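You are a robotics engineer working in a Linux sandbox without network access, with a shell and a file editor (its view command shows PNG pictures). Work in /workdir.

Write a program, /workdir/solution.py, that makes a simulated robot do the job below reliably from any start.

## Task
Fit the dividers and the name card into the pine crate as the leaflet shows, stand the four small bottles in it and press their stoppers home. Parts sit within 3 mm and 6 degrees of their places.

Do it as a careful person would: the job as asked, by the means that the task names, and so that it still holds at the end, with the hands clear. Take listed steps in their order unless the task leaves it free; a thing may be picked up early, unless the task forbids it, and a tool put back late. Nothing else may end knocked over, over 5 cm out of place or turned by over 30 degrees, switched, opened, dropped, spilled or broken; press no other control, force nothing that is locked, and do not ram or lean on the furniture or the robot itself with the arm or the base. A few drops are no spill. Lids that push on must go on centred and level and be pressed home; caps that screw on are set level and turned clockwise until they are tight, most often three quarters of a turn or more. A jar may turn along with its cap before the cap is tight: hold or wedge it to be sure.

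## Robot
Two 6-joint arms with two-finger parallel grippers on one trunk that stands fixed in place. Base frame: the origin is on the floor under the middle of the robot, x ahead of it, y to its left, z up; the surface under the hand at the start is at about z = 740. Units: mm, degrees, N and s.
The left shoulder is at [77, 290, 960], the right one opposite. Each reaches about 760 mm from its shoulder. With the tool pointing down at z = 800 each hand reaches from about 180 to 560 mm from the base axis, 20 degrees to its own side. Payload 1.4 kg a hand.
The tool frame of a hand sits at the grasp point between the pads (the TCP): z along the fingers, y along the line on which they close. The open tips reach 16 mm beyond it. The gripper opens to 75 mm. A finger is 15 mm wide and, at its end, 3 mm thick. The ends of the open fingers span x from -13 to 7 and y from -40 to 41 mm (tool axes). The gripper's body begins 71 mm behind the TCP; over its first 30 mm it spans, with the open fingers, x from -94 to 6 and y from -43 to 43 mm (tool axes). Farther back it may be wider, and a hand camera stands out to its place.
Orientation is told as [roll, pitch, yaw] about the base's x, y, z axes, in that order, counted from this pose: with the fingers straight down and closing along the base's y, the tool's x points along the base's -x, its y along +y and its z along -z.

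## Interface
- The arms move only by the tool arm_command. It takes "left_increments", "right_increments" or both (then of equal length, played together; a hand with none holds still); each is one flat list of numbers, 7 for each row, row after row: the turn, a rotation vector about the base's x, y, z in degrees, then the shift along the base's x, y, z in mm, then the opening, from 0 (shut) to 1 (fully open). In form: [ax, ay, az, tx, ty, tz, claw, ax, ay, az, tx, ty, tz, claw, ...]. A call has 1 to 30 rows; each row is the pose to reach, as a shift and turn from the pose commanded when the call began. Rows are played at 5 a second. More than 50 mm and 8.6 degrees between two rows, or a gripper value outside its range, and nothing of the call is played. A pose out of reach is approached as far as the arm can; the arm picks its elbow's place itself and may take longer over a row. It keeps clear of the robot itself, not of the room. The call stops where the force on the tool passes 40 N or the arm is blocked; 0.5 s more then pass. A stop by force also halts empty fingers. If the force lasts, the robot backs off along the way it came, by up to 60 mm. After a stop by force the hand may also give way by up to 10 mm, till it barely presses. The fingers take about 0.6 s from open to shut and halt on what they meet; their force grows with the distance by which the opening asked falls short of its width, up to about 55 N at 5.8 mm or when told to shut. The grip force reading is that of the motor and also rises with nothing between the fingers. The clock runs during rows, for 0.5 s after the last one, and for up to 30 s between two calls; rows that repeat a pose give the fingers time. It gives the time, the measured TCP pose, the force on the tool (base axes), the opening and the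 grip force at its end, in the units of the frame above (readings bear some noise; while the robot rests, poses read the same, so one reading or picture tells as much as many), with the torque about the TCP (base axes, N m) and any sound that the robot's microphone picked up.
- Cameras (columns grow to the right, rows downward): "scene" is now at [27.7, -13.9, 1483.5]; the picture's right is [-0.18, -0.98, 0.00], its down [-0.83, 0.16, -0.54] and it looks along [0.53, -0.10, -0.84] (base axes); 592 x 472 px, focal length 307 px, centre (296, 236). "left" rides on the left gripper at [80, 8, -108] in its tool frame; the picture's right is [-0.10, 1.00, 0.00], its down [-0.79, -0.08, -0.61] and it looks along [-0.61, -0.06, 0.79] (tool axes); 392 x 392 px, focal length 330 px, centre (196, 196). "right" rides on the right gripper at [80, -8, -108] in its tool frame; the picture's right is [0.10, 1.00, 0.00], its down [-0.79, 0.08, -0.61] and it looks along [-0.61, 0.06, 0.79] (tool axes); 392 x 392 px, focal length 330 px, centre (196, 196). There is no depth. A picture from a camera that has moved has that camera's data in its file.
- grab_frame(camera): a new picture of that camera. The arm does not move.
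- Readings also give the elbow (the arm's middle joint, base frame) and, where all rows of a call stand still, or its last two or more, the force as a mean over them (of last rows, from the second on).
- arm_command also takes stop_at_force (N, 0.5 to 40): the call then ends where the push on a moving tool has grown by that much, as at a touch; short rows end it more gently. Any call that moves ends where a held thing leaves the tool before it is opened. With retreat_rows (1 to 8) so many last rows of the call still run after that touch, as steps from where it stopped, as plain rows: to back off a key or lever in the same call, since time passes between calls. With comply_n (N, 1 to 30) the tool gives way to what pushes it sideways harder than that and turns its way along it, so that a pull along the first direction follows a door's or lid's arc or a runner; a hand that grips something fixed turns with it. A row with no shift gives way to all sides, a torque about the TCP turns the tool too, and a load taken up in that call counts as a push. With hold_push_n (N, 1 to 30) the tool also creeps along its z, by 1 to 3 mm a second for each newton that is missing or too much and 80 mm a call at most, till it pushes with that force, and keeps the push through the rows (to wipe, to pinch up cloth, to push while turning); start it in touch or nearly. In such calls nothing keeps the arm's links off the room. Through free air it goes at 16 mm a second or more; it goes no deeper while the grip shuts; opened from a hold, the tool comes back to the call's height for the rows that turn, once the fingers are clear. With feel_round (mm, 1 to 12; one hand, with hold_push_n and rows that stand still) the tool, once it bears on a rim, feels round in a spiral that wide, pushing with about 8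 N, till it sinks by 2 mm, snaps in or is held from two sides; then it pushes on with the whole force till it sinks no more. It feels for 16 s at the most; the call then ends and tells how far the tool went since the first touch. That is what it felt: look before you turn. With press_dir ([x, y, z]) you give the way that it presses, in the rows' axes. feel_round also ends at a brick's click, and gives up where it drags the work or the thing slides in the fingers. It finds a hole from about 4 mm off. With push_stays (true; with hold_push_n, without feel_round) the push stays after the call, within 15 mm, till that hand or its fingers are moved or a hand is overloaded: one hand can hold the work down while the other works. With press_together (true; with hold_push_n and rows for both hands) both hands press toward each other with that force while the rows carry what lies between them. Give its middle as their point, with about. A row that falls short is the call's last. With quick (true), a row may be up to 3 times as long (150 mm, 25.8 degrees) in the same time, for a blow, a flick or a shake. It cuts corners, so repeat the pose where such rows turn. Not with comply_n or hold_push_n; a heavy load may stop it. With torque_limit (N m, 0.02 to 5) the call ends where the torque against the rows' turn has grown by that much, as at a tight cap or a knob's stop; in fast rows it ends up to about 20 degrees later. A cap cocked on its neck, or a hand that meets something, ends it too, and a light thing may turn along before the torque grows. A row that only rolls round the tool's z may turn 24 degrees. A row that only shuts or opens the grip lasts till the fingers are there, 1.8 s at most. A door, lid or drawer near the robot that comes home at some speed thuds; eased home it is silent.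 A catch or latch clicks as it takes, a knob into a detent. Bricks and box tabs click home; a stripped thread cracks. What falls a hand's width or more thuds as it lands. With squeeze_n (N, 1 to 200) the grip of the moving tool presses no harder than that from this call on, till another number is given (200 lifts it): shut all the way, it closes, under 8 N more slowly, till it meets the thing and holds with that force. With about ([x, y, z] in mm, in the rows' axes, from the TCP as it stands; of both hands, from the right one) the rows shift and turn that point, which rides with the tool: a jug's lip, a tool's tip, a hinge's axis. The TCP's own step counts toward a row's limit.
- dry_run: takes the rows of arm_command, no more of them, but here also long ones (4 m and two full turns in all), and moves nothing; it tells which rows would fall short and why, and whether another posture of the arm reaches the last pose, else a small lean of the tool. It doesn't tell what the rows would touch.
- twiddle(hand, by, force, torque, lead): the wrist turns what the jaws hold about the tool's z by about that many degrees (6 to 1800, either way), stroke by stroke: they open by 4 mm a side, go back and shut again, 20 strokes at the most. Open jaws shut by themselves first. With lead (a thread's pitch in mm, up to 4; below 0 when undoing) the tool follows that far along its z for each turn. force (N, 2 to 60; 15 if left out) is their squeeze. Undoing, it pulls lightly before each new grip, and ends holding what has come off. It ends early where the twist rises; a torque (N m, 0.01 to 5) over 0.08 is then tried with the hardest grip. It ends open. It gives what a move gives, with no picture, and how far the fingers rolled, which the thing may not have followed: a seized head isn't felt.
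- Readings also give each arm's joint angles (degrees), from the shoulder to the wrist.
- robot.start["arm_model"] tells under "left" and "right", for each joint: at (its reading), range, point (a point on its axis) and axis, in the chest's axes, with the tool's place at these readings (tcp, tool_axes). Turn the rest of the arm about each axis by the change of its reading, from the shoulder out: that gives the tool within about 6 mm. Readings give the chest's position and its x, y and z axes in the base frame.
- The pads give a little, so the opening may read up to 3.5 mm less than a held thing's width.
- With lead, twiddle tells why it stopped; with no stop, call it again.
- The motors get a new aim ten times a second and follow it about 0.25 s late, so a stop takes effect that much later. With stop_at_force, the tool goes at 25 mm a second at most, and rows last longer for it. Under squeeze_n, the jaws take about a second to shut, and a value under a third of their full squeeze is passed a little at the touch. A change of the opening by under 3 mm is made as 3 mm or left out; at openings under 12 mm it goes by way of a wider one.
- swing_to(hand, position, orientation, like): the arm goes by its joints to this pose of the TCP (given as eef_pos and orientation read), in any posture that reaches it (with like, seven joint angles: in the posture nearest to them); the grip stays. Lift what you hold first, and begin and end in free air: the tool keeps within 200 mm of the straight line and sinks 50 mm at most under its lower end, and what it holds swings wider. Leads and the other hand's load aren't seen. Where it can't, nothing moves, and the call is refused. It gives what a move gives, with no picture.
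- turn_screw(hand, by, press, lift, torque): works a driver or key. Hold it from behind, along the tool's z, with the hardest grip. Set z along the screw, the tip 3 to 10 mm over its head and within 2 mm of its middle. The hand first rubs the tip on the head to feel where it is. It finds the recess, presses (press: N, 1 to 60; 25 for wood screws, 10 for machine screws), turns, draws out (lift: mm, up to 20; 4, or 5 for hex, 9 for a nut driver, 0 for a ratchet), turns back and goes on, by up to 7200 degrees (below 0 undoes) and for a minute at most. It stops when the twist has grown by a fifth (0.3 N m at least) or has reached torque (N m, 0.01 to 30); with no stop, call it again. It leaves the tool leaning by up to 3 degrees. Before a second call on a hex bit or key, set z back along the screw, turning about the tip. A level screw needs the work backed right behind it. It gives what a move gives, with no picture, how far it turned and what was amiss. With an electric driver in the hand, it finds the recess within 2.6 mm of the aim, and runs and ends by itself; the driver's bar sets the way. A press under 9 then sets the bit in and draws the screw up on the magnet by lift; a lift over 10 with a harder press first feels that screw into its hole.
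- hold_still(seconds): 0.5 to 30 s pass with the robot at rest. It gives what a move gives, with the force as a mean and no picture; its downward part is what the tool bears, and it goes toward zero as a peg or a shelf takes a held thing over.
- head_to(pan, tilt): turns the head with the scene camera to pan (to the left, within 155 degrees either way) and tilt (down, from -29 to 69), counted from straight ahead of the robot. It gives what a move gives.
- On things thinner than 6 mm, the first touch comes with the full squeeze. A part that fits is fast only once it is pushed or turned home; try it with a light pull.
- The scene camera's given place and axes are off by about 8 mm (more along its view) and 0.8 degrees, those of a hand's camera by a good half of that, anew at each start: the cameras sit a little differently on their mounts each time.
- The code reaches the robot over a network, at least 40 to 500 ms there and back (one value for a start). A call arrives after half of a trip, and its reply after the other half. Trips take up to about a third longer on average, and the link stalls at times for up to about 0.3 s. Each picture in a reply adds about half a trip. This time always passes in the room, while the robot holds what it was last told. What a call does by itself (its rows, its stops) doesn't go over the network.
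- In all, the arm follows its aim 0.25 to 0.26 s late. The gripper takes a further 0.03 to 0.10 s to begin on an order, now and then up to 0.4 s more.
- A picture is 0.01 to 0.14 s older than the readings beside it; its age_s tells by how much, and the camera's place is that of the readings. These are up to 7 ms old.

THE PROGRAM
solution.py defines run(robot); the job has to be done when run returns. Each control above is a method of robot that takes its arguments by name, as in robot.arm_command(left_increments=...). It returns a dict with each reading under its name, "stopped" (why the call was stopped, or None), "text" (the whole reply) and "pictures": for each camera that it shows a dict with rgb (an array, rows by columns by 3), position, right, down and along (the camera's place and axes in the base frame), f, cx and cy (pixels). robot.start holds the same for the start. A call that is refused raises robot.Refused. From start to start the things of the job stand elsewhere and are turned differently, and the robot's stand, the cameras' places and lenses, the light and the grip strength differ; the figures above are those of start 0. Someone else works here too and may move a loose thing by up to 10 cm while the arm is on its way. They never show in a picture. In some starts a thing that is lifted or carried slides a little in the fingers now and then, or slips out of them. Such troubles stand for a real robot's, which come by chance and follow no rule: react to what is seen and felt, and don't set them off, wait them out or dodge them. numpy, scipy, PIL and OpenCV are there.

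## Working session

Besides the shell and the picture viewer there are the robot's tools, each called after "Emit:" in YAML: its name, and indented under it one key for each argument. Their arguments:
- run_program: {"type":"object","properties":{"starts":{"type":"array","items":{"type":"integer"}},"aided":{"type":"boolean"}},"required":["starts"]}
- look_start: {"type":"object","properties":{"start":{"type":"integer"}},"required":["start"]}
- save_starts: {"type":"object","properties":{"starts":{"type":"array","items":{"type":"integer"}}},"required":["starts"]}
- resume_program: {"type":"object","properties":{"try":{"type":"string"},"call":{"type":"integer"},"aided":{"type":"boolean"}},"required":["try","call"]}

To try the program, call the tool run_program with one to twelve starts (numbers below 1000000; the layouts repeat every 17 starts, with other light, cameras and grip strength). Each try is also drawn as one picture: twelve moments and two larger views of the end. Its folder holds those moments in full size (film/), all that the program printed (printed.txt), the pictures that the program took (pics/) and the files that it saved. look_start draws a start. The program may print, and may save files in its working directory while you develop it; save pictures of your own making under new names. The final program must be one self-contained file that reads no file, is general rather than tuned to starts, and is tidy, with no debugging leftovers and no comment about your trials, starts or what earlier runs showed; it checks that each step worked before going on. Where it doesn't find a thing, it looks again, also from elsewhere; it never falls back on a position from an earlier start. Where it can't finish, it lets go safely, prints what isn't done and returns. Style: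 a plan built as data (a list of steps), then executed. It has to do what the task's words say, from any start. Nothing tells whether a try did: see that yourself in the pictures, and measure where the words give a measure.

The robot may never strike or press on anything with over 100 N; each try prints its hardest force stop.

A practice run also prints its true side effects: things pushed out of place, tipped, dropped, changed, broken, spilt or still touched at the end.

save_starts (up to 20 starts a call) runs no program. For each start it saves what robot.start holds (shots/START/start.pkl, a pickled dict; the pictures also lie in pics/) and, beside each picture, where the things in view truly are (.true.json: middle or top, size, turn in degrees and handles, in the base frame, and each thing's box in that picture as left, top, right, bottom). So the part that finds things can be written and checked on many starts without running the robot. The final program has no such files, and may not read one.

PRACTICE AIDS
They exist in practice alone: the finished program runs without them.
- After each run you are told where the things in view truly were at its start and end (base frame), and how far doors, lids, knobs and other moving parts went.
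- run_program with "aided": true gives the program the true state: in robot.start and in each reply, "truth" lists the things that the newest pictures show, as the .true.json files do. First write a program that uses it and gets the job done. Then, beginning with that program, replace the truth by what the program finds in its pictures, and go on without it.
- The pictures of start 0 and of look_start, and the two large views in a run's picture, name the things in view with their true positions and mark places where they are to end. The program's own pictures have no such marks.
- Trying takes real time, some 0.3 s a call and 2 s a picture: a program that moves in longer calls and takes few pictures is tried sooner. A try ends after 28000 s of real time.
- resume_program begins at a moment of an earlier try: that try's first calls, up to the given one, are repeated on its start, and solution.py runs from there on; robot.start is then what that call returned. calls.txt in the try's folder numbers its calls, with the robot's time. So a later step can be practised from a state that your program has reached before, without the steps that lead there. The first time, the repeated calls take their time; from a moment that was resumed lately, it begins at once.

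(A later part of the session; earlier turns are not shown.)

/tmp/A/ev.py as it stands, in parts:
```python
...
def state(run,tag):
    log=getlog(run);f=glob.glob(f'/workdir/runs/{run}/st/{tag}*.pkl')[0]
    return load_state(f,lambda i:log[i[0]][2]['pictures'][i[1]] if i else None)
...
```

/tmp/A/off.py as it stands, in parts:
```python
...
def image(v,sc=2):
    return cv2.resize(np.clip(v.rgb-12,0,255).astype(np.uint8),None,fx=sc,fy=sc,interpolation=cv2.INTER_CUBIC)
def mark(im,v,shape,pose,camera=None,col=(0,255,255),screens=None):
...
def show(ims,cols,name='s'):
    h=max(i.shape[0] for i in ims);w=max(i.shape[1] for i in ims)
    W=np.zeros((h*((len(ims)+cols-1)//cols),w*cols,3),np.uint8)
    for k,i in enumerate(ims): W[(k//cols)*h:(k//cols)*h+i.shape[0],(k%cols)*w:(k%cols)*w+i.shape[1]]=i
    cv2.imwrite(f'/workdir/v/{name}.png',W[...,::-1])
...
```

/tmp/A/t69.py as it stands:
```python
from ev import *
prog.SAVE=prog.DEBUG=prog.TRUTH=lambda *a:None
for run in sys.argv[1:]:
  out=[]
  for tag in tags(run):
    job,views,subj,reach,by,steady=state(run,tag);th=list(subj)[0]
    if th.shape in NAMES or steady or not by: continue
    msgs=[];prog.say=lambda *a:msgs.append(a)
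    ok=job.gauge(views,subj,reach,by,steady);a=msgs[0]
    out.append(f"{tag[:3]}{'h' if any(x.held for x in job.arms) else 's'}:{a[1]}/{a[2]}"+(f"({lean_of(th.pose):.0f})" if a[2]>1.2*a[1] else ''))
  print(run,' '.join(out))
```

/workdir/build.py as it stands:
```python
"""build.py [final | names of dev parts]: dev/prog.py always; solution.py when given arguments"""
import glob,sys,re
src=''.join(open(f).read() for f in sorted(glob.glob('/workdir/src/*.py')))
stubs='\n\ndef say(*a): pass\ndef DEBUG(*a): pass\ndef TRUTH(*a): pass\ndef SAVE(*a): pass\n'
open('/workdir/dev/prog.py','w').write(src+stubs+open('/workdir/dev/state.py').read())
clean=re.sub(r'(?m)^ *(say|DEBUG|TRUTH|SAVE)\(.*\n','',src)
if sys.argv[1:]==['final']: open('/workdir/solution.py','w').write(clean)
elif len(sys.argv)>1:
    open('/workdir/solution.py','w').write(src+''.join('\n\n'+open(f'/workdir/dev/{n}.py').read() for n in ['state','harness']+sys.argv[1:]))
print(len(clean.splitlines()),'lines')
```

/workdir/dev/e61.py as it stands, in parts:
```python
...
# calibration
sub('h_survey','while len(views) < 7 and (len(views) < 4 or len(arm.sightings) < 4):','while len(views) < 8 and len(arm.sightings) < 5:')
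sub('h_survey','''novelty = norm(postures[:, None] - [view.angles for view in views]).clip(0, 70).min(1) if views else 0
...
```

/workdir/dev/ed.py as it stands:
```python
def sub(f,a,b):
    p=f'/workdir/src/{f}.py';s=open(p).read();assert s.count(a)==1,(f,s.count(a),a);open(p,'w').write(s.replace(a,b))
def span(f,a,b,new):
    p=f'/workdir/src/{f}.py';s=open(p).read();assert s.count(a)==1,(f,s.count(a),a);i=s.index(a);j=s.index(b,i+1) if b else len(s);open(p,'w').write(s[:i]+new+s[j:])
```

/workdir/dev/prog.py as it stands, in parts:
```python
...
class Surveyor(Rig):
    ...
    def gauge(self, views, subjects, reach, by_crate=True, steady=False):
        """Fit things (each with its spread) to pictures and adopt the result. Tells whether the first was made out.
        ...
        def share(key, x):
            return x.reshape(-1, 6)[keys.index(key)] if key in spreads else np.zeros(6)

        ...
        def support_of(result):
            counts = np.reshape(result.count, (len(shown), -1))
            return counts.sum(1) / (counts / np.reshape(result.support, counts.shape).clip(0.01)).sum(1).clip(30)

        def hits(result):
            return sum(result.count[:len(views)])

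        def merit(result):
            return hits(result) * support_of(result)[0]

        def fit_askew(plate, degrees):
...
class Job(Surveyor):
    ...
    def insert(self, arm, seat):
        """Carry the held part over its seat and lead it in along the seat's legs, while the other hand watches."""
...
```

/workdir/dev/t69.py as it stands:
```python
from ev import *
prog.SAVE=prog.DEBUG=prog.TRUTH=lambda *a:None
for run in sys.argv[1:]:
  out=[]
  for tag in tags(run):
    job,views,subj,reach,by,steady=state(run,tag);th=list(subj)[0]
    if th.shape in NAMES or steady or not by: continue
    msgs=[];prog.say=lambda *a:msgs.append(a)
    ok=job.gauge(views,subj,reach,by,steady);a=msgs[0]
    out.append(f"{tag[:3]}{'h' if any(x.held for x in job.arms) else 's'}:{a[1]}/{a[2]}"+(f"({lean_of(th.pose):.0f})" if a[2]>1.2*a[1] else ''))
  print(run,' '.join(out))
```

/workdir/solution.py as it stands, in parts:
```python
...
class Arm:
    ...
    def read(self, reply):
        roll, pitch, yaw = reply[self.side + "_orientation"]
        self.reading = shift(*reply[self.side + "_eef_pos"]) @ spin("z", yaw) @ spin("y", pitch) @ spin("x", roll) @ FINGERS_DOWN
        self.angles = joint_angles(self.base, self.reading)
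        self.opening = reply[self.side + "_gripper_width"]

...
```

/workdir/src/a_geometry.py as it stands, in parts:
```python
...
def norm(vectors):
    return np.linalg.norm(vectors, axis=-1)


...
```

```bash
cd /workdir/dev; sed -i 's/+(f"({lean_of(th.pose):.0f})" if a\[2\]>1.2\*a\[1\] else .."\?.)/+f"({a[3][0]:.0f})"+"!"*(a[2]>1.2*a[1])/' t69.py; tail -3 t69.py; (OMP_NUM_THREADS=1 python3 t69.py 027_start139 025_start139 025_start138 025_start140 025_start141 025_start142 025_start143 > /tmp/a.txt &); OMP_NUM_THREADS=1 python3 t69.py 025_start144 025_start145 025_start146 025_start147 025_start148 025_start149; sleep 20; cat /tmp/a.txt
```

```text
    ok=job.gauge(views,subj,reach,by,steady);a=msgs[0]
    out.append(f"{tag[:3]}{'h' if any(x.held for x in job.arms) else 's'}:{a[1]}/{a[2]}"+f"({a[3][0]:.0f})"+"!"*(a[2]>1.2*a[1])
  print(run,' '.join(out))  File "/workdir/dev/t69.py", line 10
  File "/workdir/dev/t69.py", line 10
    out.append(f"{tag[:3]}{'h' if any(x.held for x in job.arms) else 's'}:{a[1]}/{a[2]}"+f"({a[3][0]:.0f})"+"!"*(a[2]>1.2*a[1])
    out.append(f"{tag[:3]}{'h' if any(x.held for x in job.arms) else 's'}:{a[1]}/{a[2]}"+f"({a[3][0]:.0f})"+"!"*(a[2]>1.2*a[1])
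              ^
              ^
SyntaxError: '(' was never closed
SyntaxError: '(' was never closed
```

```bash
cd /workdir/dev; sed -i 's/"!"\*(a\[2\]>1.2\*a\[1\])$/"!"*int(a[2]>1.2*a[1]))/' t69.py; (OMP_NUM_THREADS=1 python3 t69.py 027_start139 025_start139 025_start138 025_start140 025_start141 025_start142 025_start143 > /tmp/a.txt 2>&1 &); OMP_NUM_THREADS=1 python3 t69.py 025_start144 025_start145 025_start146 025_start147 025_start148 025_start149; sleep 40; cat /tmp/a.txt
```

```text
025_start144 043h:144/102(1) 054s:115/65(6) 093h:108/106(1) 106s:112/61(-0) 122h:63/47(1) 142s:53/49(-3)
025_start145 043h:164/107(-0) 054s:139/136(-1) 068h:106/107(0) 084s:106/83(0) 099h:73/74(0) 114s:84/72(-2)
025_start146 046h:146/140(-0) 062s:121/142(-2) 076h:93/107(0) 091s:124/67(-0) 096s:113/29(1) 115h:27/48(-1)! 131h:15/122(0)! 148s:97/81(-0) 164h:64/61(0) 182s:74/63(5)
025_start147 043h:178/182(1) 065s:154/115(-6) 080h:139/59(1) 100s:130/73(0) 115h:81/74(0) 131s:71/79(4) 136s:46/106(12)! 151h:91/89(-0) 168s:93/93(1)
025_start148 049h:163/163(1) 063s:141/91(3) 077h:99/105(-1) 096h:97/31(0) 108s:90/55(0) 124h:54/49(-1) 142s:62/50(-7)
025_start149 044h:74/134(0)! 060s:184/131(-1) 096h:23/40(-1)! 112s:106/68(0) 128h:61/55(-1) 146s:74/80(-0)
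027_start139 044h:190/199(1) 061s:150/159(-3) 076h:136/93(1) 096s:147/99(-0) 102s:169/59(0) 120h:88/91(0) 141s:60/62(-0)
025_start139 043h:130/105(1) 054s:43/144(-29)! 059s:28/229(-27)! 075h:46/147(0)! 090s:68/161(-26)! 095s:47/105(-28)! 111h:97/94(-0)
025_start138 045h:150/85(0) 058s:170/108(5) 073h:139/142(-0) 099s:96/84(0) 115h:86/89(-0) 133s:105/98(0)
025_start140 045h:96/64(1) 065h:126/120(0) 078h:129/146(-0) 089s:144/133(-1) 103h:115/100(0) 120h:109/72(-0) 132s:122/63(0) 146h:74/56(-0) 165h:83/80(0) 182h:73/78(-0) 201s:87/89(-1) 206s:64/70(1)
025_start141 044h:160/159(0) 057s:186/126(-4) 071h:160/158(0) 083s:126/74(-1) 098h:78/54(0) 115s:28/59(1)!
025_start142 043h:168/168(0) 057s:164/111(-5) 095h:126/119(0) 112s:106/58(0) 128h:77/77(-0) 142s:82/79(6)
025_start143 045h:133/133(1) 060s:104/79(-21) 075h:91/90(0) 091s:106/64(0) 106h:73/68(-0) 124s:88/78(-2)
```

```bash
cd /workdir; grep -n "^\[1[2-4][0-9] " runs/025_start147/say.txt | cut -c1-200; cd dev; cat > t72.py <<'EOF'
from ev import *
prog.SAVE=prog.DEBUG=prog.TRUTH=lambda *a:None
run,tag=sys.argv[1:3]
job,views,subj,reach,by,steady=state(run,tag+'_gauge');th=list(subj)[0]
prog.say=print
terms=[]
prog.DEBUG=lambda views,ts: terms.extend(ts)
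job.gauge(views,subj,reach,by,steady)
ims=[]
for v in views:
    im=image(v,2)
    for shape,(cam,pose),scr,vv in terms:
        if vv is v and shape is th.shape: v.pose=cam;mark(im,v,shape,pose)
    ims.append(im)
show(ims,3,'a')
EOF
OMP_NUM_THREADS=1 python3 t72.py 025_start147 136; grep -n "def show" -A8 off.py; grep -n "def mark" -A10 off.py harness.py
```

```text
66:[124 306s] gauge ['name card', 'crate'] calm n [[36, 45], [73, 150]] sup [0.92 0.93] x [[-0.0, -0.0, -0.1, 0.1, -0.6, -0.0], [0.0, 0.0, 0.0, -0.3, -0.3, 0.1], [0.0, 0.1, 0.1, -0.1, -0.0, 0.1]]
67:[124 306s] aim [[-0.4, -0.9, 0.5], [-0.2, -0.9, 0.6]] lag [-0.21 -0.35  0.75] trim [-0.05  0.63 -0.48]
68:[125 311s] pass lag [-0.09 -0.24  2.13] (0, 0)
69:[126 313s] land lag [0.75 0.48 7.44]
70:[126 313s] release lag [0.75 0.48 7.44]
71:[131 319s] askew 71 83 [16.9  0.1  0.1 -0.6  5.6  0.8]
72:[131 319s] gauge ['name card', 'crate']  n [[53, 38], [89, 157]] sup [0.78 0.93] x [[0.0, -0.1, -0.0, -0.6, 0.4, 0.8], [-0.0, -0.1, -0.1, -0.6, 0.1, -0.2], [0.4, 0.1, 0.4, -0.5, 0.4, -0.0]]
73:[131 319s] ===== fit the name card
74:[131 319s] look left 265 0.93 [-141.  157.  118.]
75:[133 326s] look right 64 0.87 [ -16. -302.  194.]
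76:[136 329s] askew 46 106 [11.5  0.2 -0.4  0.1  4.  -0.2]
77:[136 329s] gauge ['name card', 'crate']  n [[64, 59], [134, 167]] sup [0.86 0.96] x [[0.2, -0.2, 0.0, -0.1, -1.1, -0.0], [0.4, 0.0, 0.1, -1.7, -2.7, -2.0], [11.5, 0.2, -0.4, 0.1, 4.0, -0.2]]
78:[136 329s] plan name card [363. 185. 826.] 12 left tilt 30 [ -0. -11.  50.] lean 12 score 23 direct
79:[139 336s] gauge ['name card']  n [[56]] sup [0.85] x [[-0.2, 0.1, -0.3, -0.2, 0.1, 1.0]]
80:[141 341s] gauge ['name card']  n [[56, 57]] sup [0.84] x [[0.0, -0.0, 0.0, 0.3, 0.3, -0.3], [-0.0, 0.1, 0.1, 0.3, 0.9, 0.2]]
81:[143 349s] closed 2.6 lag [-0.02  0.17 -0.19] off [-0.    0.    0.21 -0.22  0.16 -0.13]
82:[144 354s] lifted 2.6 [-0.75 -0.03 -0.41]
83:[146 355s] gauge ['name card']  n [[54]] sup [0.96] x [[-0.2, -0.7, 0.5, -0.6, -0.1, 0.0]]
84:[147 355s] survey None [(array([324.,  59., 749.]), 0, 0.93)]
85:[148 359s] look right 3 0.87 [   4. -260.  197.]
askew 46 106 [11.5  0.2 -0.3  0.1  4.  -0.2]
gauge ['name card', 'crate']  n [[64, 59], [134, 167]] sup [0.86 0.96] x [[0.2, -0.2, 0.0, -0.1, -1.1, -0.0], [0.4, 0.0, 0.1, -1.7, -2.7, -2.0], [11.5, 0.2, -0.3, 0.1, 4.0, -0.2]]
56:def show(ims,cols,name='s'):
57-    h=max(i.shape[0] for i in ims);w=max(i.shape[1] for i in ims)
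58-    W=np.zeros((h*((len(ims)+cols-1)//cols),w*cols,3),np.uint8)
59-    for k,i in enumerate(ims): W[(k//cols)*h:(k//cols)*h+i.shape[0],(k%cols)*w:(k%cols)*w+i.shape[1]]=i
60-    cv2.imwrite(f'/workdir/v/{name}.png',W[...,::-1])
61-def label(im,text):
62-    im=np.ascontiguousarray(im);cv2.putText(im,str(text),(3,14),0,.5,(255,255,0),1,cv2.LINE_AA);return im
63-SH={'crate':CRATE,'long divider':LONG_DIVIDER,'short divider':SHORT_DIVIDER,'name card':CARD,'bottle':BOTTLE,'stopper':STOPPER}
64-def cal(s):
off.py:43:def mark(im,v,shape,pose,camera=None,col=(0,255,255),screens=None):
off.py-44-    camera=v.pose if camera is None else camera;sc=im.shape[0]/v.rgb.shape[0]
off.py-45-    T=inverse(camera)@pose;o=shape.outline(place_of(inverse(T)))
off.py-46-    P=o.points
off.py-47-    S=Solids((screens or [])+[Solid(pose@s.pose,s.half,s.round) for s in shape.opaque])
off.py-48-    keep=~S.hide(place_of(camera),apply(pose,P+.3*unit(o.outward)))
off.py-49-    for u in v.pixels(apply(T,P[keep]))*sc:
off.py-50-        if abs(u).max()<1e4: cv2.circle(im,(int(u[0]*8-4),int(u[1]*8-4)),5,col,-1,cv2.LINE_AA,3)
off.py-51-    return im
off.py-52-def around(im,v,point,half,camera=None):
off.py-53-    camera=v.pose if camera is None else camera;sc=im.shape[0]/v.rgb.shape[0]
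```

```bash
cd /workdir; cat > /tmp/e.py <<'EOF'
import sys; sys.path.insert(0,'/workdir/dev')
from ed import *
sub('h_survey','''            return hits(result) * support_of(result)[0]
''','''            swing = norm(share(shown[0], result.x)[:3])
            return hits(result) * support_of(result)[0] / (1 + swing / 90)
''')
EOF
python3 /tmp/e.py; python3 build.py; cd dev; (OMP_NUM_THREADS=1 python3 t69.py 027_start139 025_start139 025_start147 > /tmp/a.txt 2>&1 &);  OMP_NUM_THREADS=1 timeout 500 python3 mock.py 2 6 | cut -c1-250; cat /tmp/a.txt; cd ..; : > dev/resume.txt; python3 build.py x_try; rm -rf dev/src_028; cp -r src dev/src_028; grep -n "def resumed" -A12 dev/harness.py
```

```text
2197 lines
The crate is complete.
2 lo l20:34 10 | sh l40:14 tw[-5.   0.4 -2.3] 9 | na l0:27 9 | bo l45:39 9 9 | bo r60:36 9 8 | bo r60:33 8 8 | bo r50^90:26>[485. -55.] | bo l35:38 8 7 | st l40:30 10 | st l50:21 10 | st r25:33>[425. -25.] | st l25:33 10 | st r45:28 9 8 8 || 430 call
The crate is complete.
6 lo l0:39 10 | sh l10:24 9 | na l10:25 9 | bo l25:42 9 9 | bo l40:37 9 8 | bo l60:37 9 8 | bo r50^90:26>[ 600. -110.] | bo l60:35 9 8 | st l25:33 10 | st l25:33 10 | st l25:33 10 | st r135^180:13>[383. -18.]93 | st r60^90:13 10 8 8 || 434 calls 841 
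027_start139 044h:184/192(1) 061s:149/155(-3) 076h:135/89(1) 096s:146/95(-0) 102s:168/53(0) 120h:88/90(0) 141s:60/62(-0)
025_start139 043h:128/99(1) 054s:43/109(-29)! 059s:28/177(-27)! 075h:45/114(0)! 090s:67/125(-26)! 095s:46/80(-28)! 111h:97/94(-0)
025_start147 043h:173/176(1) 065s:153/108(-6) 080h:137/56(1) 100s:129/70(0) 115h:81/68(0) 131s:71/76(4) 136s:46/94(12)! 151h:90/87(-0) 168s:93/92(1)
2197 lines
62:def resumed(robot):
63-    if robot.start.get('time_s',0)<=0.5 and 'pictures' in robot.start and len(robot.start['pictures'])==3: return None
64-    path=open('/workdir/dev/resume.txt').read().strip()
65-    job=load_state(path,lambda i:None)[0];job.robot=robot;TAP.base=int(_os.path.basename(path).split('_')[0]);return job
```

Emit:
run_program:
  starts: [150,151,152,153,154,155,156,157,158,159,160,161]

```text
start 150: the simulator could not run this start; take another

start 151: the simulator could not run this start; take another

start 152: the simulator could not run this start; take another

start 153: the simulator could not run this start; take another

start 154: the simulator could not run this start; take another

start 155: the simulator could not run this start; take another

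start 156: the simulator could not run this start; take another

start 157: the simulator could not run this start; take another

start 158: the simulator could not run this start; take another

start 159: the simulator could not run this start; take another

start 160: the simulator could not run this start; take another

start 161: the simulator could not run this start; take another
```

```bash
cd /workdir; ls runs | tail -15; ls -la runs/028* 2>/dev/null | head -20; df -h /workdir /tmp | cat; du -sh runs; free -m; python3 -c "import ast;ast.parse(open('solution.py').read());print('parses')"; ps aux --sort=-%cpu | head -5 | cut -c1-160
```

```text
024_start128
025_start138
025_start139
025_start140
025_start141
025_start142
025_start143
025_start144
025_start145
025_start146
025_start147
025_start148
025_start149
026_start140
027_start139
Filesystem      Size  Used Avail Use% Mounted on
/dev/vda        252G   19G   63G  23% /
/dev/vda        252G   19G   63G  23% /
17G	runs
               total        used        free      shared  buff/cache   available
Mem:            3984         406        3000          13         849        3577
Swap:              0           0           0
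parses
USER       PID %CPU %MEM    VSZ   RSS TTY      STAT START   TIME COMMAND
root         1  0.3  0.3  68604 15772 ?        S<Ll Jan01   3:52 /process_api --firecracker-init --addr 0.0.0.0:2024 --max-ws-buffer-size 32768 --block-local-co
root      5908  0.3  0.0      0     0 ?        I    Jan01   2:17 [kdamond.0]
root        43  0.0  0.0      0     0 ?        SN   Jan01   0:09 [khugepaged]
```

Emit:
run_program:
  starts: [162]

```text
start 162: the program ran to its end; ended at 1316 s after 553 calls; force stops 0; side effects: none; picture: runs/029_start162/film.png
truly, at the start (base frame, mm): long divider middle [415.0, 270.0, 786.0], turned -90.0 degrees; short divider middle [505.0, 270.0, 786.0], turned -90.0 degrees; name card middle [335.0, 270.0, 775.0], turned -90.0 degrees; small rhubarb wine bottle middle [291.0, -310.0, 844.0], turned -89.0 degrees; small rhubarb wine bottle middle [278.0, 27.0, 844.0], turned -29.0 degrees; small rhubarb wine bottle middle [490.0, -482.0, 765.0], turned 179.0 degrees; small rhubarb wine bottle middle [491.0, -285.0, 844.0], turned 111.0 degrees; cork stopper middle [533.0, -14.0, 764.0], turned -117.0 degrees; cork stopper middle [322.0, -132.0, 764.0], turned 18.0 degrees; cork stopper middle [482.0, -103.0, 764.0], turned -72.0 degrees; cork stopper middle [271.0, -379.0, 755.0], turned 113.0 degrees; pine bottle crate middle [430.0, 40.0, 784.0], turned -90.0 degrees; green work board middle [435.0, 40.0, 752.0], turned -90.0 degrees
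truly, at the end (base frame, mm): long divider middle [436.0, 40.0, 794.0], turned -90.0 degrees; short divider middle [435.0, 41.0, 794.0], turned 0.0 degrees; name card middle [365.0, 41.0, 820.0], turned -90.0 degrees; small rhubarb wine bottle middle [467.0, 7.0, 852.0], turned -9.0 degrees; small rhubarb wine bottle middle [465.0, 74.0, 852.0], turned 42.0 degrees; small rhubarb wine bottle middle [405.0, 6.0, 852.0], turned -40.0 degrees; small rhubarb wine bottle middle [405.0, 74.0, 852.0], turned 150.0 degrees; cork stopper middle [405.0, 74.0, 945.0], turned -156.0 degrees; cork stopper middle [465.0, 74.0, 945.0], turned 51.0 degrees; cork stopper middle [467.0, 7.0, 945.0], turned -52.0 degrees; cork stopper middle [405.0, 6.0, 945.0], turned -96.0 degrees
The crate is complete.
calls 554 sim 1315.5 real 1215 cpu 100
```

Emit:
run_program:
  starts: [163,164,165,166,167,168,169,170,171,172,173,174]

```text
start 163: the program ran to its end; ended at 1694 s after 803 calls; force stops 0; side effects: none; picture: runs/030_start163/film.png
truly, at the start (base frame, mm): long divider middle [415.0, 320.0, 786.0], turned -90.0 degrees; short divider middle [505.0, 320.0, 786.0], turned -90.0 degrees; name card middle [335.0, 320.0, 775.0], turned -90.0 degrees; small rhubarb wine bottle middle [537.0, -137.0, 844.0], turned 4.0 degrees; small rhubarb wine bottle middle [316.0, -155.0, 844.0], turned 18.0 degrees; small rhubarb wine bottle middle [281.0, 11.0, 844.0], turned -7.0 degrees; small rhubarb wine bottle middle [399.0, -441.0, 765.0], turned 4.0 degrees; cork stopper middle [461.0, -47.0, 764.0], turned -143.0 degrees; cork stopper middle [518.0, -235.0, 764.0], turned -15.0 degrees; cork stopper middle [455.0, -174.0, 764.0], turned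 -101.0 degrees; cork stopper middle [546.0, -78.0, 764.0], turned -87.0 degrees; pine bottle crate middle [430.0, 90.0, 784.0], turned -90.0 degrees; green work board middle [435.0, 90.0, 752.0], turned -90.0 degrees
truly, at the end (base frame, mm): long divider middle [436.0, 90.0, 794.0], turned 90.0 degrees; short divider middle [436.0, 91.0, 794.0], turned 180.0 degrees; name card middle [366.0, 91.0, 820.0], turned -90.0 degrees; small rhubarb wine bottle middle [406.0, 125.0, 852.0], turned 14.0 degrees; small rhubarb wine bottle middle [465.0, 54.0, 852.0], turned 28.0 degrees; small rhubarb wine bottle middle [468.0, 126.0, 852.0], turned 86.0 degrees; small rhubarb wine bottle middle [407.0, 56.0, 852.0], turned 75.0 degrees; cork stopper middle [468.0, 126.0, 945.0], turned -173.0 degrees; cork stopper middle [407.0, 56.0, 945.0], turned 25.0 degrees; cork stopper middle [406.0, 125.0, 945.0], turned -80.0 degrees; cork stopper middle [465.0, 54.0, 945.0], turned -68.0 degrees
Trouble in 'stand the front right bottle in the crate': the right arm was stopped: stopped in row 11 (right hand): the held thing left the tool; the commanded pose is now the measured one
The crate is complete.
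calls 804 sim 1693.6 real 1657 cpu 110

start 164: the program ran to its end; ended at 1091 s after 506 calls; force stops 0; side effects: none; picture: runs/030_start164/film.png
truly, at the start (base frame, mm): long divider middle [415.0, 420.0, 786.0], turned -90.0 degrees; short divider middle [505.0, 420.0, 786.0], turned -90.0 degrees; name card middle [335.0, 420.0, 775.0], turned -90.0 degrees; small rhubarb wine bottle middle [326.0, 64.0, 844.0], turned 36.0 degrees; small rhubarb wine bottle middle [482.0, 41.0, 844.0], turned 140.0 degrees; small rhubarb wine bottle middle [527.0, -146.0, 844.0], turned 34.0 degrees; small rhubarb wine bottle middle [379.0, -51.0, 844.0], turned 174.0 degrees; cork stopper middle [277.0, -85.0, 764.0], turned -71.0 degrees; cork stopper middle [309.0, -194.0, 764.0], turned -47.0 degrees; cork stopper middle [315.0, 181.0, 764.0], turned 85.0 degrees; cork stopper middle [457.0, -241.0, 755.0], turned 163.0 degrees; pine bottle crate middle [430.0, 190.0, 784.0], turned -90.0 degrees; green work board middle [435.0, 190.0, 752.0], turned -90.0 degrees
truly, at the end (base frame, mm): long divider middle [435.0, 190.0, 794.0], turned 90.0 degrees; short divider middle [435.0, 190.0, 794.0], turned 180.0 degrees; name card middle [365.0, 190.0, 820.0], turned -90.0 degrees; small rhubarb wine bottle middle [466.0, 224.0, 852.0], turned 64.0 degrees; small rhubarb wine bottle middle [465.0, 156.0, 852.0], turned 123.0 degrees; small rhubarb wine bottle middle [405.0, 156.0, 852.0], turned 83.0 degrees; small rhubarb wine bottle middle [405.0, 225.0, 852.0], turned -147.0 degrees; cork stopper middle [465.0, 156.0, 945.0], turned 16.0 degrees; cork stopper middle [405.0, 225.0, 945.0], turned 76.0 degrees; cork stopper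 middle [466.0, 224.0, 945.0], turned 126.0 degrees; cork stopper middle [405.0, 156.0, 945.0], turned 170.0 degrees
Trouble in 'stand the back left bottle in the crate': the left arm was stopped: stopped in row 9 (left hand): the held thing left the tool; the commanded pose is now the measured one
The crate is complete.
calls 507 sim 1091.3 real 1118 cpu 98

start 165: the program ran to its end; ended at 1071 s after 475 calls; force stops 0; side effects: none; picture: runs/030_start165/film.png
truly, at the start (base frame, mm): long divider middle [465.0, 370.0, 786.0], turned -90.0 degrees; short divider middle [555.0, 370.0, 786.0], turned -90.0 degrees; name card middle [385.0, 370.0, 775.0], turned -90.0 degrees; small rhubarb wine bottle middle [479.0, -74.0, 844.0], turned -177.0 degrees; small rhubarb wine bottle middle [542.0, -207.0, 844.0], turned -50.0 degrees; small rhubarb wine bottle middle [573.0, 11.0, 844.0], turned -69.0 degrees; small rhubarb wine bottle middle [602.0, 96.0, 844.0], turned -172.0 degrees; cork stopper middle [358.0, -117.0, 764.0], turned 140.0 degrees; cork stopper middle [518.0, -300.0, 755.0], turned -176.0 degrees; cork stopper middle [357.0, 107.0, 764.0], turned -115.0 degrees; cork stopper middle [413.0, -294.0, 755.0], turned 126.0 degrees; pine bottle crate middle [480.0, 140.0, 784.0], turned -90.0 degrees; green work board middle [485.0, 140.0, 752.0], turned -90.0 degrees
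truly, at the end (base frame, mm): long divider middle [486.0, 140.0, 794.0], turned 90.0 degrees; short divider middle [485.0, 140.0, 794.0], turned 180.0 degrees; name card middle [414.0, 140.0, 820.0], turned -90.0 degrees; small rhubarb wine bottle middle [516.0, 174.0, 852.0], turned -147.0 degrees; small rhubarb wine bottle middle [457.0, 106.0, 852.0], turned -30.0 degrees; small rhubarb wine bottle middle [455.0, 175.0, 852.0], turned -69.0 degrees; small rhubarb wine bottle middle [516.0, 105.0, 852.0], turned 129.0 degrees; cork stopper middle [516.0, 105.0, 945.0], turned 169.0 degrees; cork stopper middle [457.0, 106.0, 945.0], turned -157.0 degrees; cork stopper middle [516.0, 174.0, 945.0], turned -134.0 degrees; cork stopper middle [455.0, 175.0, 945.0], turned 130.0 degrees
The crate is complete.
calls 476 sim 1070.6 real 1068 cpu 78

start 166: the program ran to its end; ended at 1193 s after 515 calls; force stops 0; side effects: none; picture: runs/030_start166/film.png
truly, at the start (base frame, mm): long divider middle [465.0, 270.0, 786.0], turned -90.0 degrees; short divider middle [555.0, 270.0, 786.0], turned -90.0 degrees; name card middle [385.0, 270.0, 775.0], turned -90.0 degrees; small rhubarb wine bottle middle [349.0, 56.0, 844.0], turned -77.0 degrees; small rhubarb wine bottle middle [620.0, -92.0, 844.0], turned 150.0 degrees; small rhubarb wine bottle middle [524.0, -196.0, 844.0], turned 89.0 degrees; small rhubarb wine bottle middle [600.0, -266.0, 844.0], turned 127.0 degrees; cork stopper middle [400.0, -399.0, 755.0], turned -81.0 degrees; cork stopper middle [380.0, -89.0, 764.0], turned 174.0 degrees; cork stopper middle [341.0, -177.0, 764.0], turned -64.0 degrees; cork stopper middle [332.0, -277.0, 764.0], turned -45.0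 degrees
truly, at the end (base frame, mm): long divider middle [485.0, 40.0, 794.0], turned -90.0 degrees; short divider middle [486.0, 40.0, 794.0], turned 0.0 degrees; name card middle [415.0, 40.0, 820.0], turned -90.0 degrees; small rhubarb wine bottle middle [515.0, 74.0, 852.0], turned -146.0 degrees; small rhubarb wine bottle middle [454.0, 76.0, 852.0], turned 171.0 degrees; small rhubarb wine bottle middle [516.0, 6.0, 852.0], turned 119.0 degrees; small rhubarb wine bottle middle [455.0, 6.0, 852.0], turned 158.0 degrees; cork stopper middle [455.0, 6.0, 945.0], turned -2.0 degrees; cork stopper middle [515.0, 74.0, 945.0], turned -167.0 degrees; cork stopper middle [516.0, 6.0, 945.0], turned -23.0 degrees; cork stopper middle [454.0, 76.0, 945.0], turned 62.0 degrees
The crate is complete.
calls 516 sim 1192.5 real 1199 cpu 75

start 167: the program ran to its end; ended at 1189 s after 567 calls; force stops 0; side effects: none; picture: runs/030_start167/film.png
truly, at the start (base frame, mm): long divider middle [515.0, 220.0, 786.0], turned -90.0 degrees; short divider middle [605.0, 220.0, 786.0], turned -90.0 degrees; name card middle [435.0, 220.0, 775.0], turned -90.0 degrees; small rhubarb wine bottle middle [381.0, -319.0, 844.0], turned 103.0 degrees; small rhubarb wine bottle middle [410.0, -445.0, 835.0], turned 153.0 degrees; small rhubarb wine bottle middle [662.0, -118.0, 844.0], turned -88.0 degrees; small rhubarb wine bottle middle [654.0, -252.0, 844.0], turned 8.0 degrees; cork stopper middle [380.0, -253.0, 764.0], turned 126.0 degrees; cork stopper middle [585.0, -288.0, 764.0], turned 39.0 degrees; cork stopper middle [485.0, -242.0, 764.0], turned -37.0 degrees; cork stopper middle [455.0, -149.0, 764.0], turned 130.0 degrees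; pine bottle crate middle [530.0, -10.0, 784.0], turned -90.0 degrees; green work board middle [535.0, -10.0, 752.0], turned -90.0 degrees
truly, at the end (base frame, mm): long divider middle [536.0, -10.0, 794.0], turned -90.0 degrees; short divider middle [536.0, -10.0, 794.0], turned 0.0 degrees; name card middle [465.0, -10.0, 820.0], turned -90.0 degrees; small rhubarb wine bottle middle [568.0, -44.0, 852.0], turned 134.0 degrees; small rhubarb wine bottle middle [506.0, -45.0, 852.0], turned -156.0 degrees; small rhubarb wine bottle middle [566.0, 23.0, 852.0], turned -78.0 degrees; small rhubarb wine bottle middle [507.0, 24.0, 852.0], turned 34.0 degrees; cork stopper middle [568.0, -44.0, 945.0], turned -148.0 degrees; cork stopper middle [506.0, -45.0, 945.0], turned 71.0 degrees; cork stopper middle [507.0, 24.0, 945.0], turned -7.0 degrees; cork stopper middle [566.0, 23.0, 945.0], turned 131.0 degrees
The crate is complete.
calls 568 sim 1188.8 real 1215 cpu 82

start 168: the program ran to its end; ended at 1457 s after 565 calls; force stops 0; side effects: none; picture: runs/030_start168/film.png
truly, at the start (base frame, mm): long divider middle [515.0, 370.0, 786.0], turned -90.0 degrees; short divider middle [605.0, 370.0, 786.0], turned -90.0 degrees; name card middle [435.0, 370.0, 775.0], turned -90.0 degrees; small rhubarb wine bottle middle [485.0, 23.0, 844.0], turned 11.0 degrees; small rhubarb wine bottle middle [398.0, -230.0, 844.0], turned 131.0 degrees; small rhubarb wine bottle middle [659.0, 128.0, 844.0], turned 147.0 degrees; small rhubarb wine bottle middle [623.0, -236.0, 844.0], turned -166.0 degrees; cork stopper middle [616.0, -3.0, 764.0], turned -74.0 degrees; cork stopper middle [419.0, -46.0, 764.0], turned 21.0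 degrees; cork stopper middle [399.0, 37.0, 764.0], turned 150.0 degrees; cork stopper middle [518.0, -81.0, 764.0], turned -47.0 degrees
truly, at the end (base frame, mm): long divider middle [536.0, 141.0, 794.0], turned 90.0 degrees; short divider middle [535.0, 140.0, 794.0], turned 180.0 degrees; name card middle [465.0, 141.0, 820.0], turned -91.0 degrees; small rhubarb wine bottle middle [566.0, 175.0, 852.0], turned 31.0 degrees; small rhubarb wine bottle middle [505.0, 174.0, 852.0], turned -179.0 degrees; small rhubarb wine bottle middle [567.0, 108.0, 852.0], turned 146.0 degrees; small rhubarb wine bottle middle [505.0, 106.0, 852.0], turned -138.0 degrees; cork stopper middle [505.0, 106.0, 945.0], turned -94.0 degrees; cork stopper middle [567.0, 108.0, 945.0], turned 40.0 degrees; cork stopper middle [566.0, 175.0, 945.0], turned 178.0 degrees; cork stopper middle [505.0, 174.0, 945.0], turned -27.0 degrees
Trouble in 'stand the back right bottle in the crate': the left arm was stopped: stopped in row 9 (left hand): the held thing left the tool; the commanded pose is now the measured one
The crate is complete.
calls 566 sim 1456.7 real 1429 cpu 79

start 169: the program ran to its end; ended at 1040 s after 494 calls; force stops 0; side effects: none; picture: runs/030_start169/film.png
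truly, at the start (base frame, mm): long divider middle [415.0, 320.0, 786.0], turned -90.0 degrees; short divider middle [505.0, 320.0, 786.0], turned -90.0 degrees; name card middle [335.0, 320.0, 775.0], turned -90.0 degrees; small rhubarb wine bottle middle [286.0, -100.0, 844.0], turned -68.0 degrees; small rhubarb wine bottle middle [474.0, -430.0, 765.0], turned -177.0 degrees; small rhubarb wine bottle middle [277.0, 75.0, 844.0], turned 41.0 degrees; small rhubarb wine bottle middle [476.0, -218.0, 844.0], turned 142.0 degrees; cork stopper middle [389.0, -135.0, 764.0], turned 119.0 degrees; cork stopper middle [392.0, -306.0, 764.0], turned -38.0 degrees; cork stopper middle [282.0, -175.0, 764.0], turned -97.0 degrees; cork stopper middle [321.0, -346.0, 755.0], turned -95.0 degrees; pine bottle crate middle [430.0, 90.0, 784.0], turned -90.0 degrees; green work board middle [435.0, 90.0, 752.0], turned -90.0 degrees
truly, at the end (base frame, mm): long divider middle [436.0, 90.0, 794.0], turned 90.0 degrees; short divider middle [435.0, 90.0, 794.0], turned -180.0 degrees; name card middle [365.0, 90.0, 820.0], turned -90.0 degrees; small rhubarb wine bottle middle [465.0, 55.0, 852.0], turned -71.0 degrees; small rhubarb wine bottle middle [405.0, 56.0, 852.0], turned 53.0 degrees; small rhubarb wine bottle middle [466.0, 125.0, 852.0], turned 91.0 degrees; small rhubarb wine bottle middle [405.0, 125.0, 852.0], turned 179.0 degrees; cork stopper middle [466.0, 125.0, 945.0], turned 149.0 degrees; cork stopper middle [405.0, 125.0, 945.0], turned 105.0 degrees; cork stopper middle [465.0, 55.0, 945.0], turned -36.0 degrees; cork stopper middle [405.0, 56.0, 945.0], turned -105.0 degrees
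The crate is complete.
calls 495 sim 1040.0 real 1078 cpu 78

start 170: the program ran to its end; ended at 1196 s after 559 calls; force stops 0; side effects: none; picture: runs/030_start170/film.png
truly, at the start (base frame, mm): long divider middle [465.0, 270.0, 786.0], turned -90.0 degrees; short divider middle [555.0, 270.0, 786.0], turned -90.0 degrees; name card middle [385.0, 270.0, 775.0], turned -90.0 degrees; small rhubarb wine bottle middle [353.0, -196.0, 844.0], turned 67.0 degrees; small rhubarb wine bottle middle [329.0, -327.0, 844.0], turned -106.0 degrees; small rhubarb wine bottle middle [617.0, -68.0, 844.0], turned -83.0 degrees; small rhubarb wine bottle middle [363.0, 12.0, 844.0], turned -163.0 degrees; cork stopper middle [454.0, -141.0, 764.0], turned -155.0 degrees; cork stopper middle [570.0, -337.0, 764.0], turned -75.0 degrees; cork stopper middle [488.0, -329.0, 764.0], turned -140.0 degrees; cork stopper middle [580.0, -263.0, 764.0], turned 100.0 degrees
truly, at the end (base frame, mm): long divider middle [486.0, 40.0, 794.0], turned -90.0 degrees; short divider middle [485.0, 40.0, 794.0], turned 0.0 degrees; name card middle [415.0, 41.0, 820.0], turned -90.0 degrees; small rhubarb wine bottle middle [517.0, 75.0, 852.0], turned 137.0 degrees; small rhubarb wine bottle middle [456.0, 7.0, 852.0], turned -66.0 degrees; small rhubarb wine bottle middle [514.0, 6.0, 852.0], turned -63.0 degrees; small rhubarb wine bottle middle [456.0, 75.0, 852.0], turned 168.0 degrees; cork stopper middle [517.0, 75.0, 945.0], turned -133.0 degrees; cork stopper middle [456.0, 7.0, 945.0], turned -25.0 degrees; cork stopper middle [456.0, 75.0, 945.0], turned -89.0 degrees; cork stopper middle [514.0, 6.0, 945.0], turned 127.0 degrees
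The crate is complete.
calls 560 sim 1195.7 real 1212 cpu 83

start 171: the program ran to its end; ended at 1242 s after 566 calls; force stops 0; side effects: none; picture: runs/030_start171/film.png
truly, at the start (base frame, mm): long divider middle [515.0, 270.0, 786.0], turned -90.0 degrees; short divider middle [605.0, 270.0, 786.0], turned -90.0 degrees; name card middle [435.0, 270.0, 775.0], turned -90.0 degrees; small rhubarb wine bottle middle [609.0, -189.0, 844.0], turned 137.0 degrees; small rhubarb wine bottle middle [407.0, 69.0, 844.0], turned 144.0 degrees; small rhubarb wine bottle middle [590.0, -269.0, 844.0], turned 85.0 degrees; small rhubarb wine bottle middle [646.0, 8.0, 844.0], turned 74.0 degrees; cork stopper middle [404.0, -395.0, 755.0], turned 65.0 degrees; cork stopper middle [421.0, -330.0, 764.0], turned -15.0 degrees; cork stopper middle [386.0, -158.0, 764.0], turned 135.0 degrees; cork stopper middle [496.0, -97.0, 764.0], turned -137.0 degrees
truly, at the end (base frame, mm): long divider middle [536.0, 40.0, 794.0], turned -90.0 degrees; short divider middle [535.0, 40.0, 794.0], turned 0.0 degrees; name card middle [465.0, 40.0, 820.0], turned -90.0 degrees; small rhubarb wine bottle middle [505.0, 74.0, 852.0], turned 177.0 degrees; small rhubarb wine bottle middle [566.0, 6.0, 852.0], turned 124.0 degrees; small rhubarb wine bottle middle [506.0, 6.0, 852.0], turned 115.0 degrees; small rhubarb wine bottle middle [566.0, 75.0, 852.0], turned 75.0 degrees; cork stopper middle [506.0, 6.0, 945.0], turned 142.0 degrees; cork stopper middle [505.0, 74.0, 945.0], turned 5.0 degrees; cork stopper middle [566.0, 75.0, 945.0], turned 163.0 degrees; cork stopper middle [566.0, 6.0, 945.0], turned -131.0 degrees
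Trouble in 'put in the stopper of the back left bottle': the stopper is not where it was seen
The crate is complete.
calls 567 sim 1241.8 real 1210 cpu 86

start 172: the program ran to its end; ended at 1741 s after 708 calls; force stops 0; side effects: none; picture: runs/030_start172/film.png
truly, at the start (base frame, mm): long divider middle [515.0, 370.0, 786.0], turned -90.0 degrees; name card middle [435.0, 370.0, 775.0], turned -90.0 degrees; small rhubarb wine bottle middle [508.0, -92.0, 844.0], turned 90.0 degrees; small rhubarb wine bottle middle [391.0, -381.0, 765.0], turned 178.0 degrees; small rhubarb wine bottle middle [579.0, -184.0, 844.0], turned -111.0 degrees; small rhubarb wine bottle middle [600.0, -100.0, 844.0], turned -77.0 degrees; cork stopper middle [662.0, 16.0, 764.0], turned -36.0 degrees; cork stopper middle [482.0, -294.0, 755.0], turned -111.0 degrees; cork stopper middle [591.0, -24.0, 764.0], turned -87.0 degrees; cork stopper middle [533.0, -301.0, 755.0], turned -102.0 degrees; pine bottle crate middle [530.0, 140.0, 784.0], turned -90.0 degrees; green work board middle [535.0, 140.0, 752.0], turned -90.0 degrees
truly, at the end (base frame, mm): long divider middle [535.0, 140.0, 794.0], turned 90.0 degrees; short divider middle [534.0, 140.0, 794.0], turned 180.0 degrees; name card middle [464.0, 140.0, 820.0], turned -90.0 degrees; small rhubarb wine bottle middle [565.0, 176.0, 852.0], turned 121.0 degrees; small rhubarb wine bottle middle [504.0, 106.0, 852.0], turned -43.0 degrees; small rhubarb wine bottle middle [503.0, 177.0, 852.0], turned -90.0 degrees; small rhubarb wine bottle middle [565.0, 107.0, 852.0], turned -31.0 degrees; cork stopper middle [565.0, 107.0, 945.0], turned -57.0 degrees; cork stopper middle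 [504.0, 106.0, 945.0], turned -169.0 degrees; cork stopper middle [565.0, 176.0, 945.0], turned -88.0 degrees; cork stopper middle [503.0, 177.0, 945.0], turned -58.0 degrees
Trouble in 'fit the long divider': the long divider jammed on its way down
Trouble in 'put in the stopper of the front left bottle': the stopper is not where it was seen
The crate is complete.
calls 709 sim 1740.5 real 1731 cpu 126

start 173: the program ran to its end; ended at 1357 s after 642 calls; force stops 0; side effects: none; picture: runs/030_start173/film.png
truly, at the start (base frame, mm): long divider middle [415.0, 370.0, 786.0], turned -90.0 degrees; short divider middle [505.0, 370.0, 786.0], turned -90.0 degrees; name card middle [335.0, 370.0, 775.0], turned -90.0 degrees; small rhubarb wine bottle middle [342.0, -130.0, 844.0], turned -165.0 degrees; small rhubarb wine bottle middle [509.0, -178.0, 844.0], turned -161.0 degrees; small rhubarb wine bottle middle [305.0, -255.0, 844.0], turned -112.0 degrees; small rhubarb wine bottle middle [519.0, 2.0, 844.0], turned 131.0 degrees; cork stopper middle [319.0, 95.0, 764.0], turned -6.0 degrees; cork stopper middle [466.0, -278.0, 755.0], turned 41.0 degrees; cork stopper middle [373.0, 7.0, 764.0], turned -83.0 degrees; cork stopper middle [294.0, 44.0, 764.0], turned 109.0 degrees; pine bottle crate middle [430.0, 140.0, 784.0], turned -90.0 degrees; green work board middle [435.0, 140.0, 752.0], turned -90.0 degrees
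truly, at the end (base frame, mm): long divider middle [436.0, 140.0, 794.0], turned 90.0 degrees; short divider middle [436.0, 140.0, 794.0], turned 180.0 degrees; name card middle [365.0, 139.0, 820.0], turned -90.0 degrees; small rhubarb wine bottle middle [466.0, 107.0, 852.0], turned -164.0 degrees; small rhubarb wine bottle middle [407.0, 175.0, 852.0], turned -110.0 degrees; small rhubarb wine bottle middle [406.0, 105.0, 852.0], turned -22.0 degrees; small rhubarb wine bottle middle [467.0, 174.0, 852.0], turned 141.0 degrees; cork stopper middle [406.0, 105.0, 945.0], turned -16.0 degrees; cork stopper middle [407.0, 175.0, 945.0], turned 31.0 degrees; cork stopper middle [466.0, 107.0, 945.0], turned -101.0 degrees; cork stopper middle [467.0, 174.0, 945.0], turned 139.0 degrees
Trouble in 'put in the stopper of the back left bottle': the stopper is not where it was seen
The crate is complete.
calls 643 sim 1356.5 real 1390 cpu 106

start 174: the program ran to its end; ended at 1268 s after 571 calls; force stops 0; side effects: none; picture: runs/030_start174/film.png
truly, at the start (base frame, mm): long divider middle [465.0, 370.0, 786.0], turned -90.0 degrees; short divider middle [555.0, 370.0, 786.0], turned -90.0 degrees; name card middle [385.0, 370.0, 775.0], turned -90.0 degrees; small rhubarb wine bottle middle [349.0, 81.0, 844.0], turned -81.0 degrees; small rhubarb wine bottle middle [370.0, -299.0, 835.0], turned 65.0 degrees; small rhubarb wine bottle middle [619.0, 65.0, 844.0], turned 79.0 degrees; small rhubarb wine bottle middle [515.0, -142.0, 844.0], turned -67.0 degrees; cork stopper middle [310.0, 7.0, 753.0], turned 144.0 degrees; cork stopper middle [592.0, -13.0, 764.0], turned -101.0 degrees; cork stopper middle [334.0, -132.0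, 764.0], turned 63.0 degrees; pine bottle crate middle [480.0, 140.0, 784.0], turned -90.0 degrees; green work board middle [485.0, 140.0, 752.0], turned -90.0 degrees
truly, at the end (base frame, mm): long divider middle [486.0, 140.0, 794.0], turned 90.0 degrees; short divider middle [485.0, 140.0, 794.0], turned 180.0 degrees; name card middle [415.0, 140.0, 820.0], turned -90.0 degrees; small rhubarb wine bottle middle [517.0, 175.0, 852.0], turned -58.0 degrees; small rhubarb wine bottle middle [456.0, 105.0, 852.0], turned 56.0 degrees; small rhubarb wine bottle middle [515.0, 105.0, 852.0], turned 88.0 degrees; small rhubarb wine bottle middle [455.0, 175.0, 852.0], turned -30.0 degrees; cork stopper middle [456.0, 105.0, 945.0], turned -41.0 degrees; cork stopper middle [515.0, 105.0, 945.0], turned -112.0 degrees; cork stopper middle [455.0, 175.0, 945.0], turned -27.0 degrees; cork stopper middle [517.0, 175.0, 945.0], turned 102.0 degrees
Trouble in 'put in the stopper of the back left bottle': the stopper is not where it was seen
Trouble in 'put in the stopper of the front right bottle': the stopper is not where it was seen
The crate is complete.
calls 572 sim 1267.5 real 1306 cpu 118
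```

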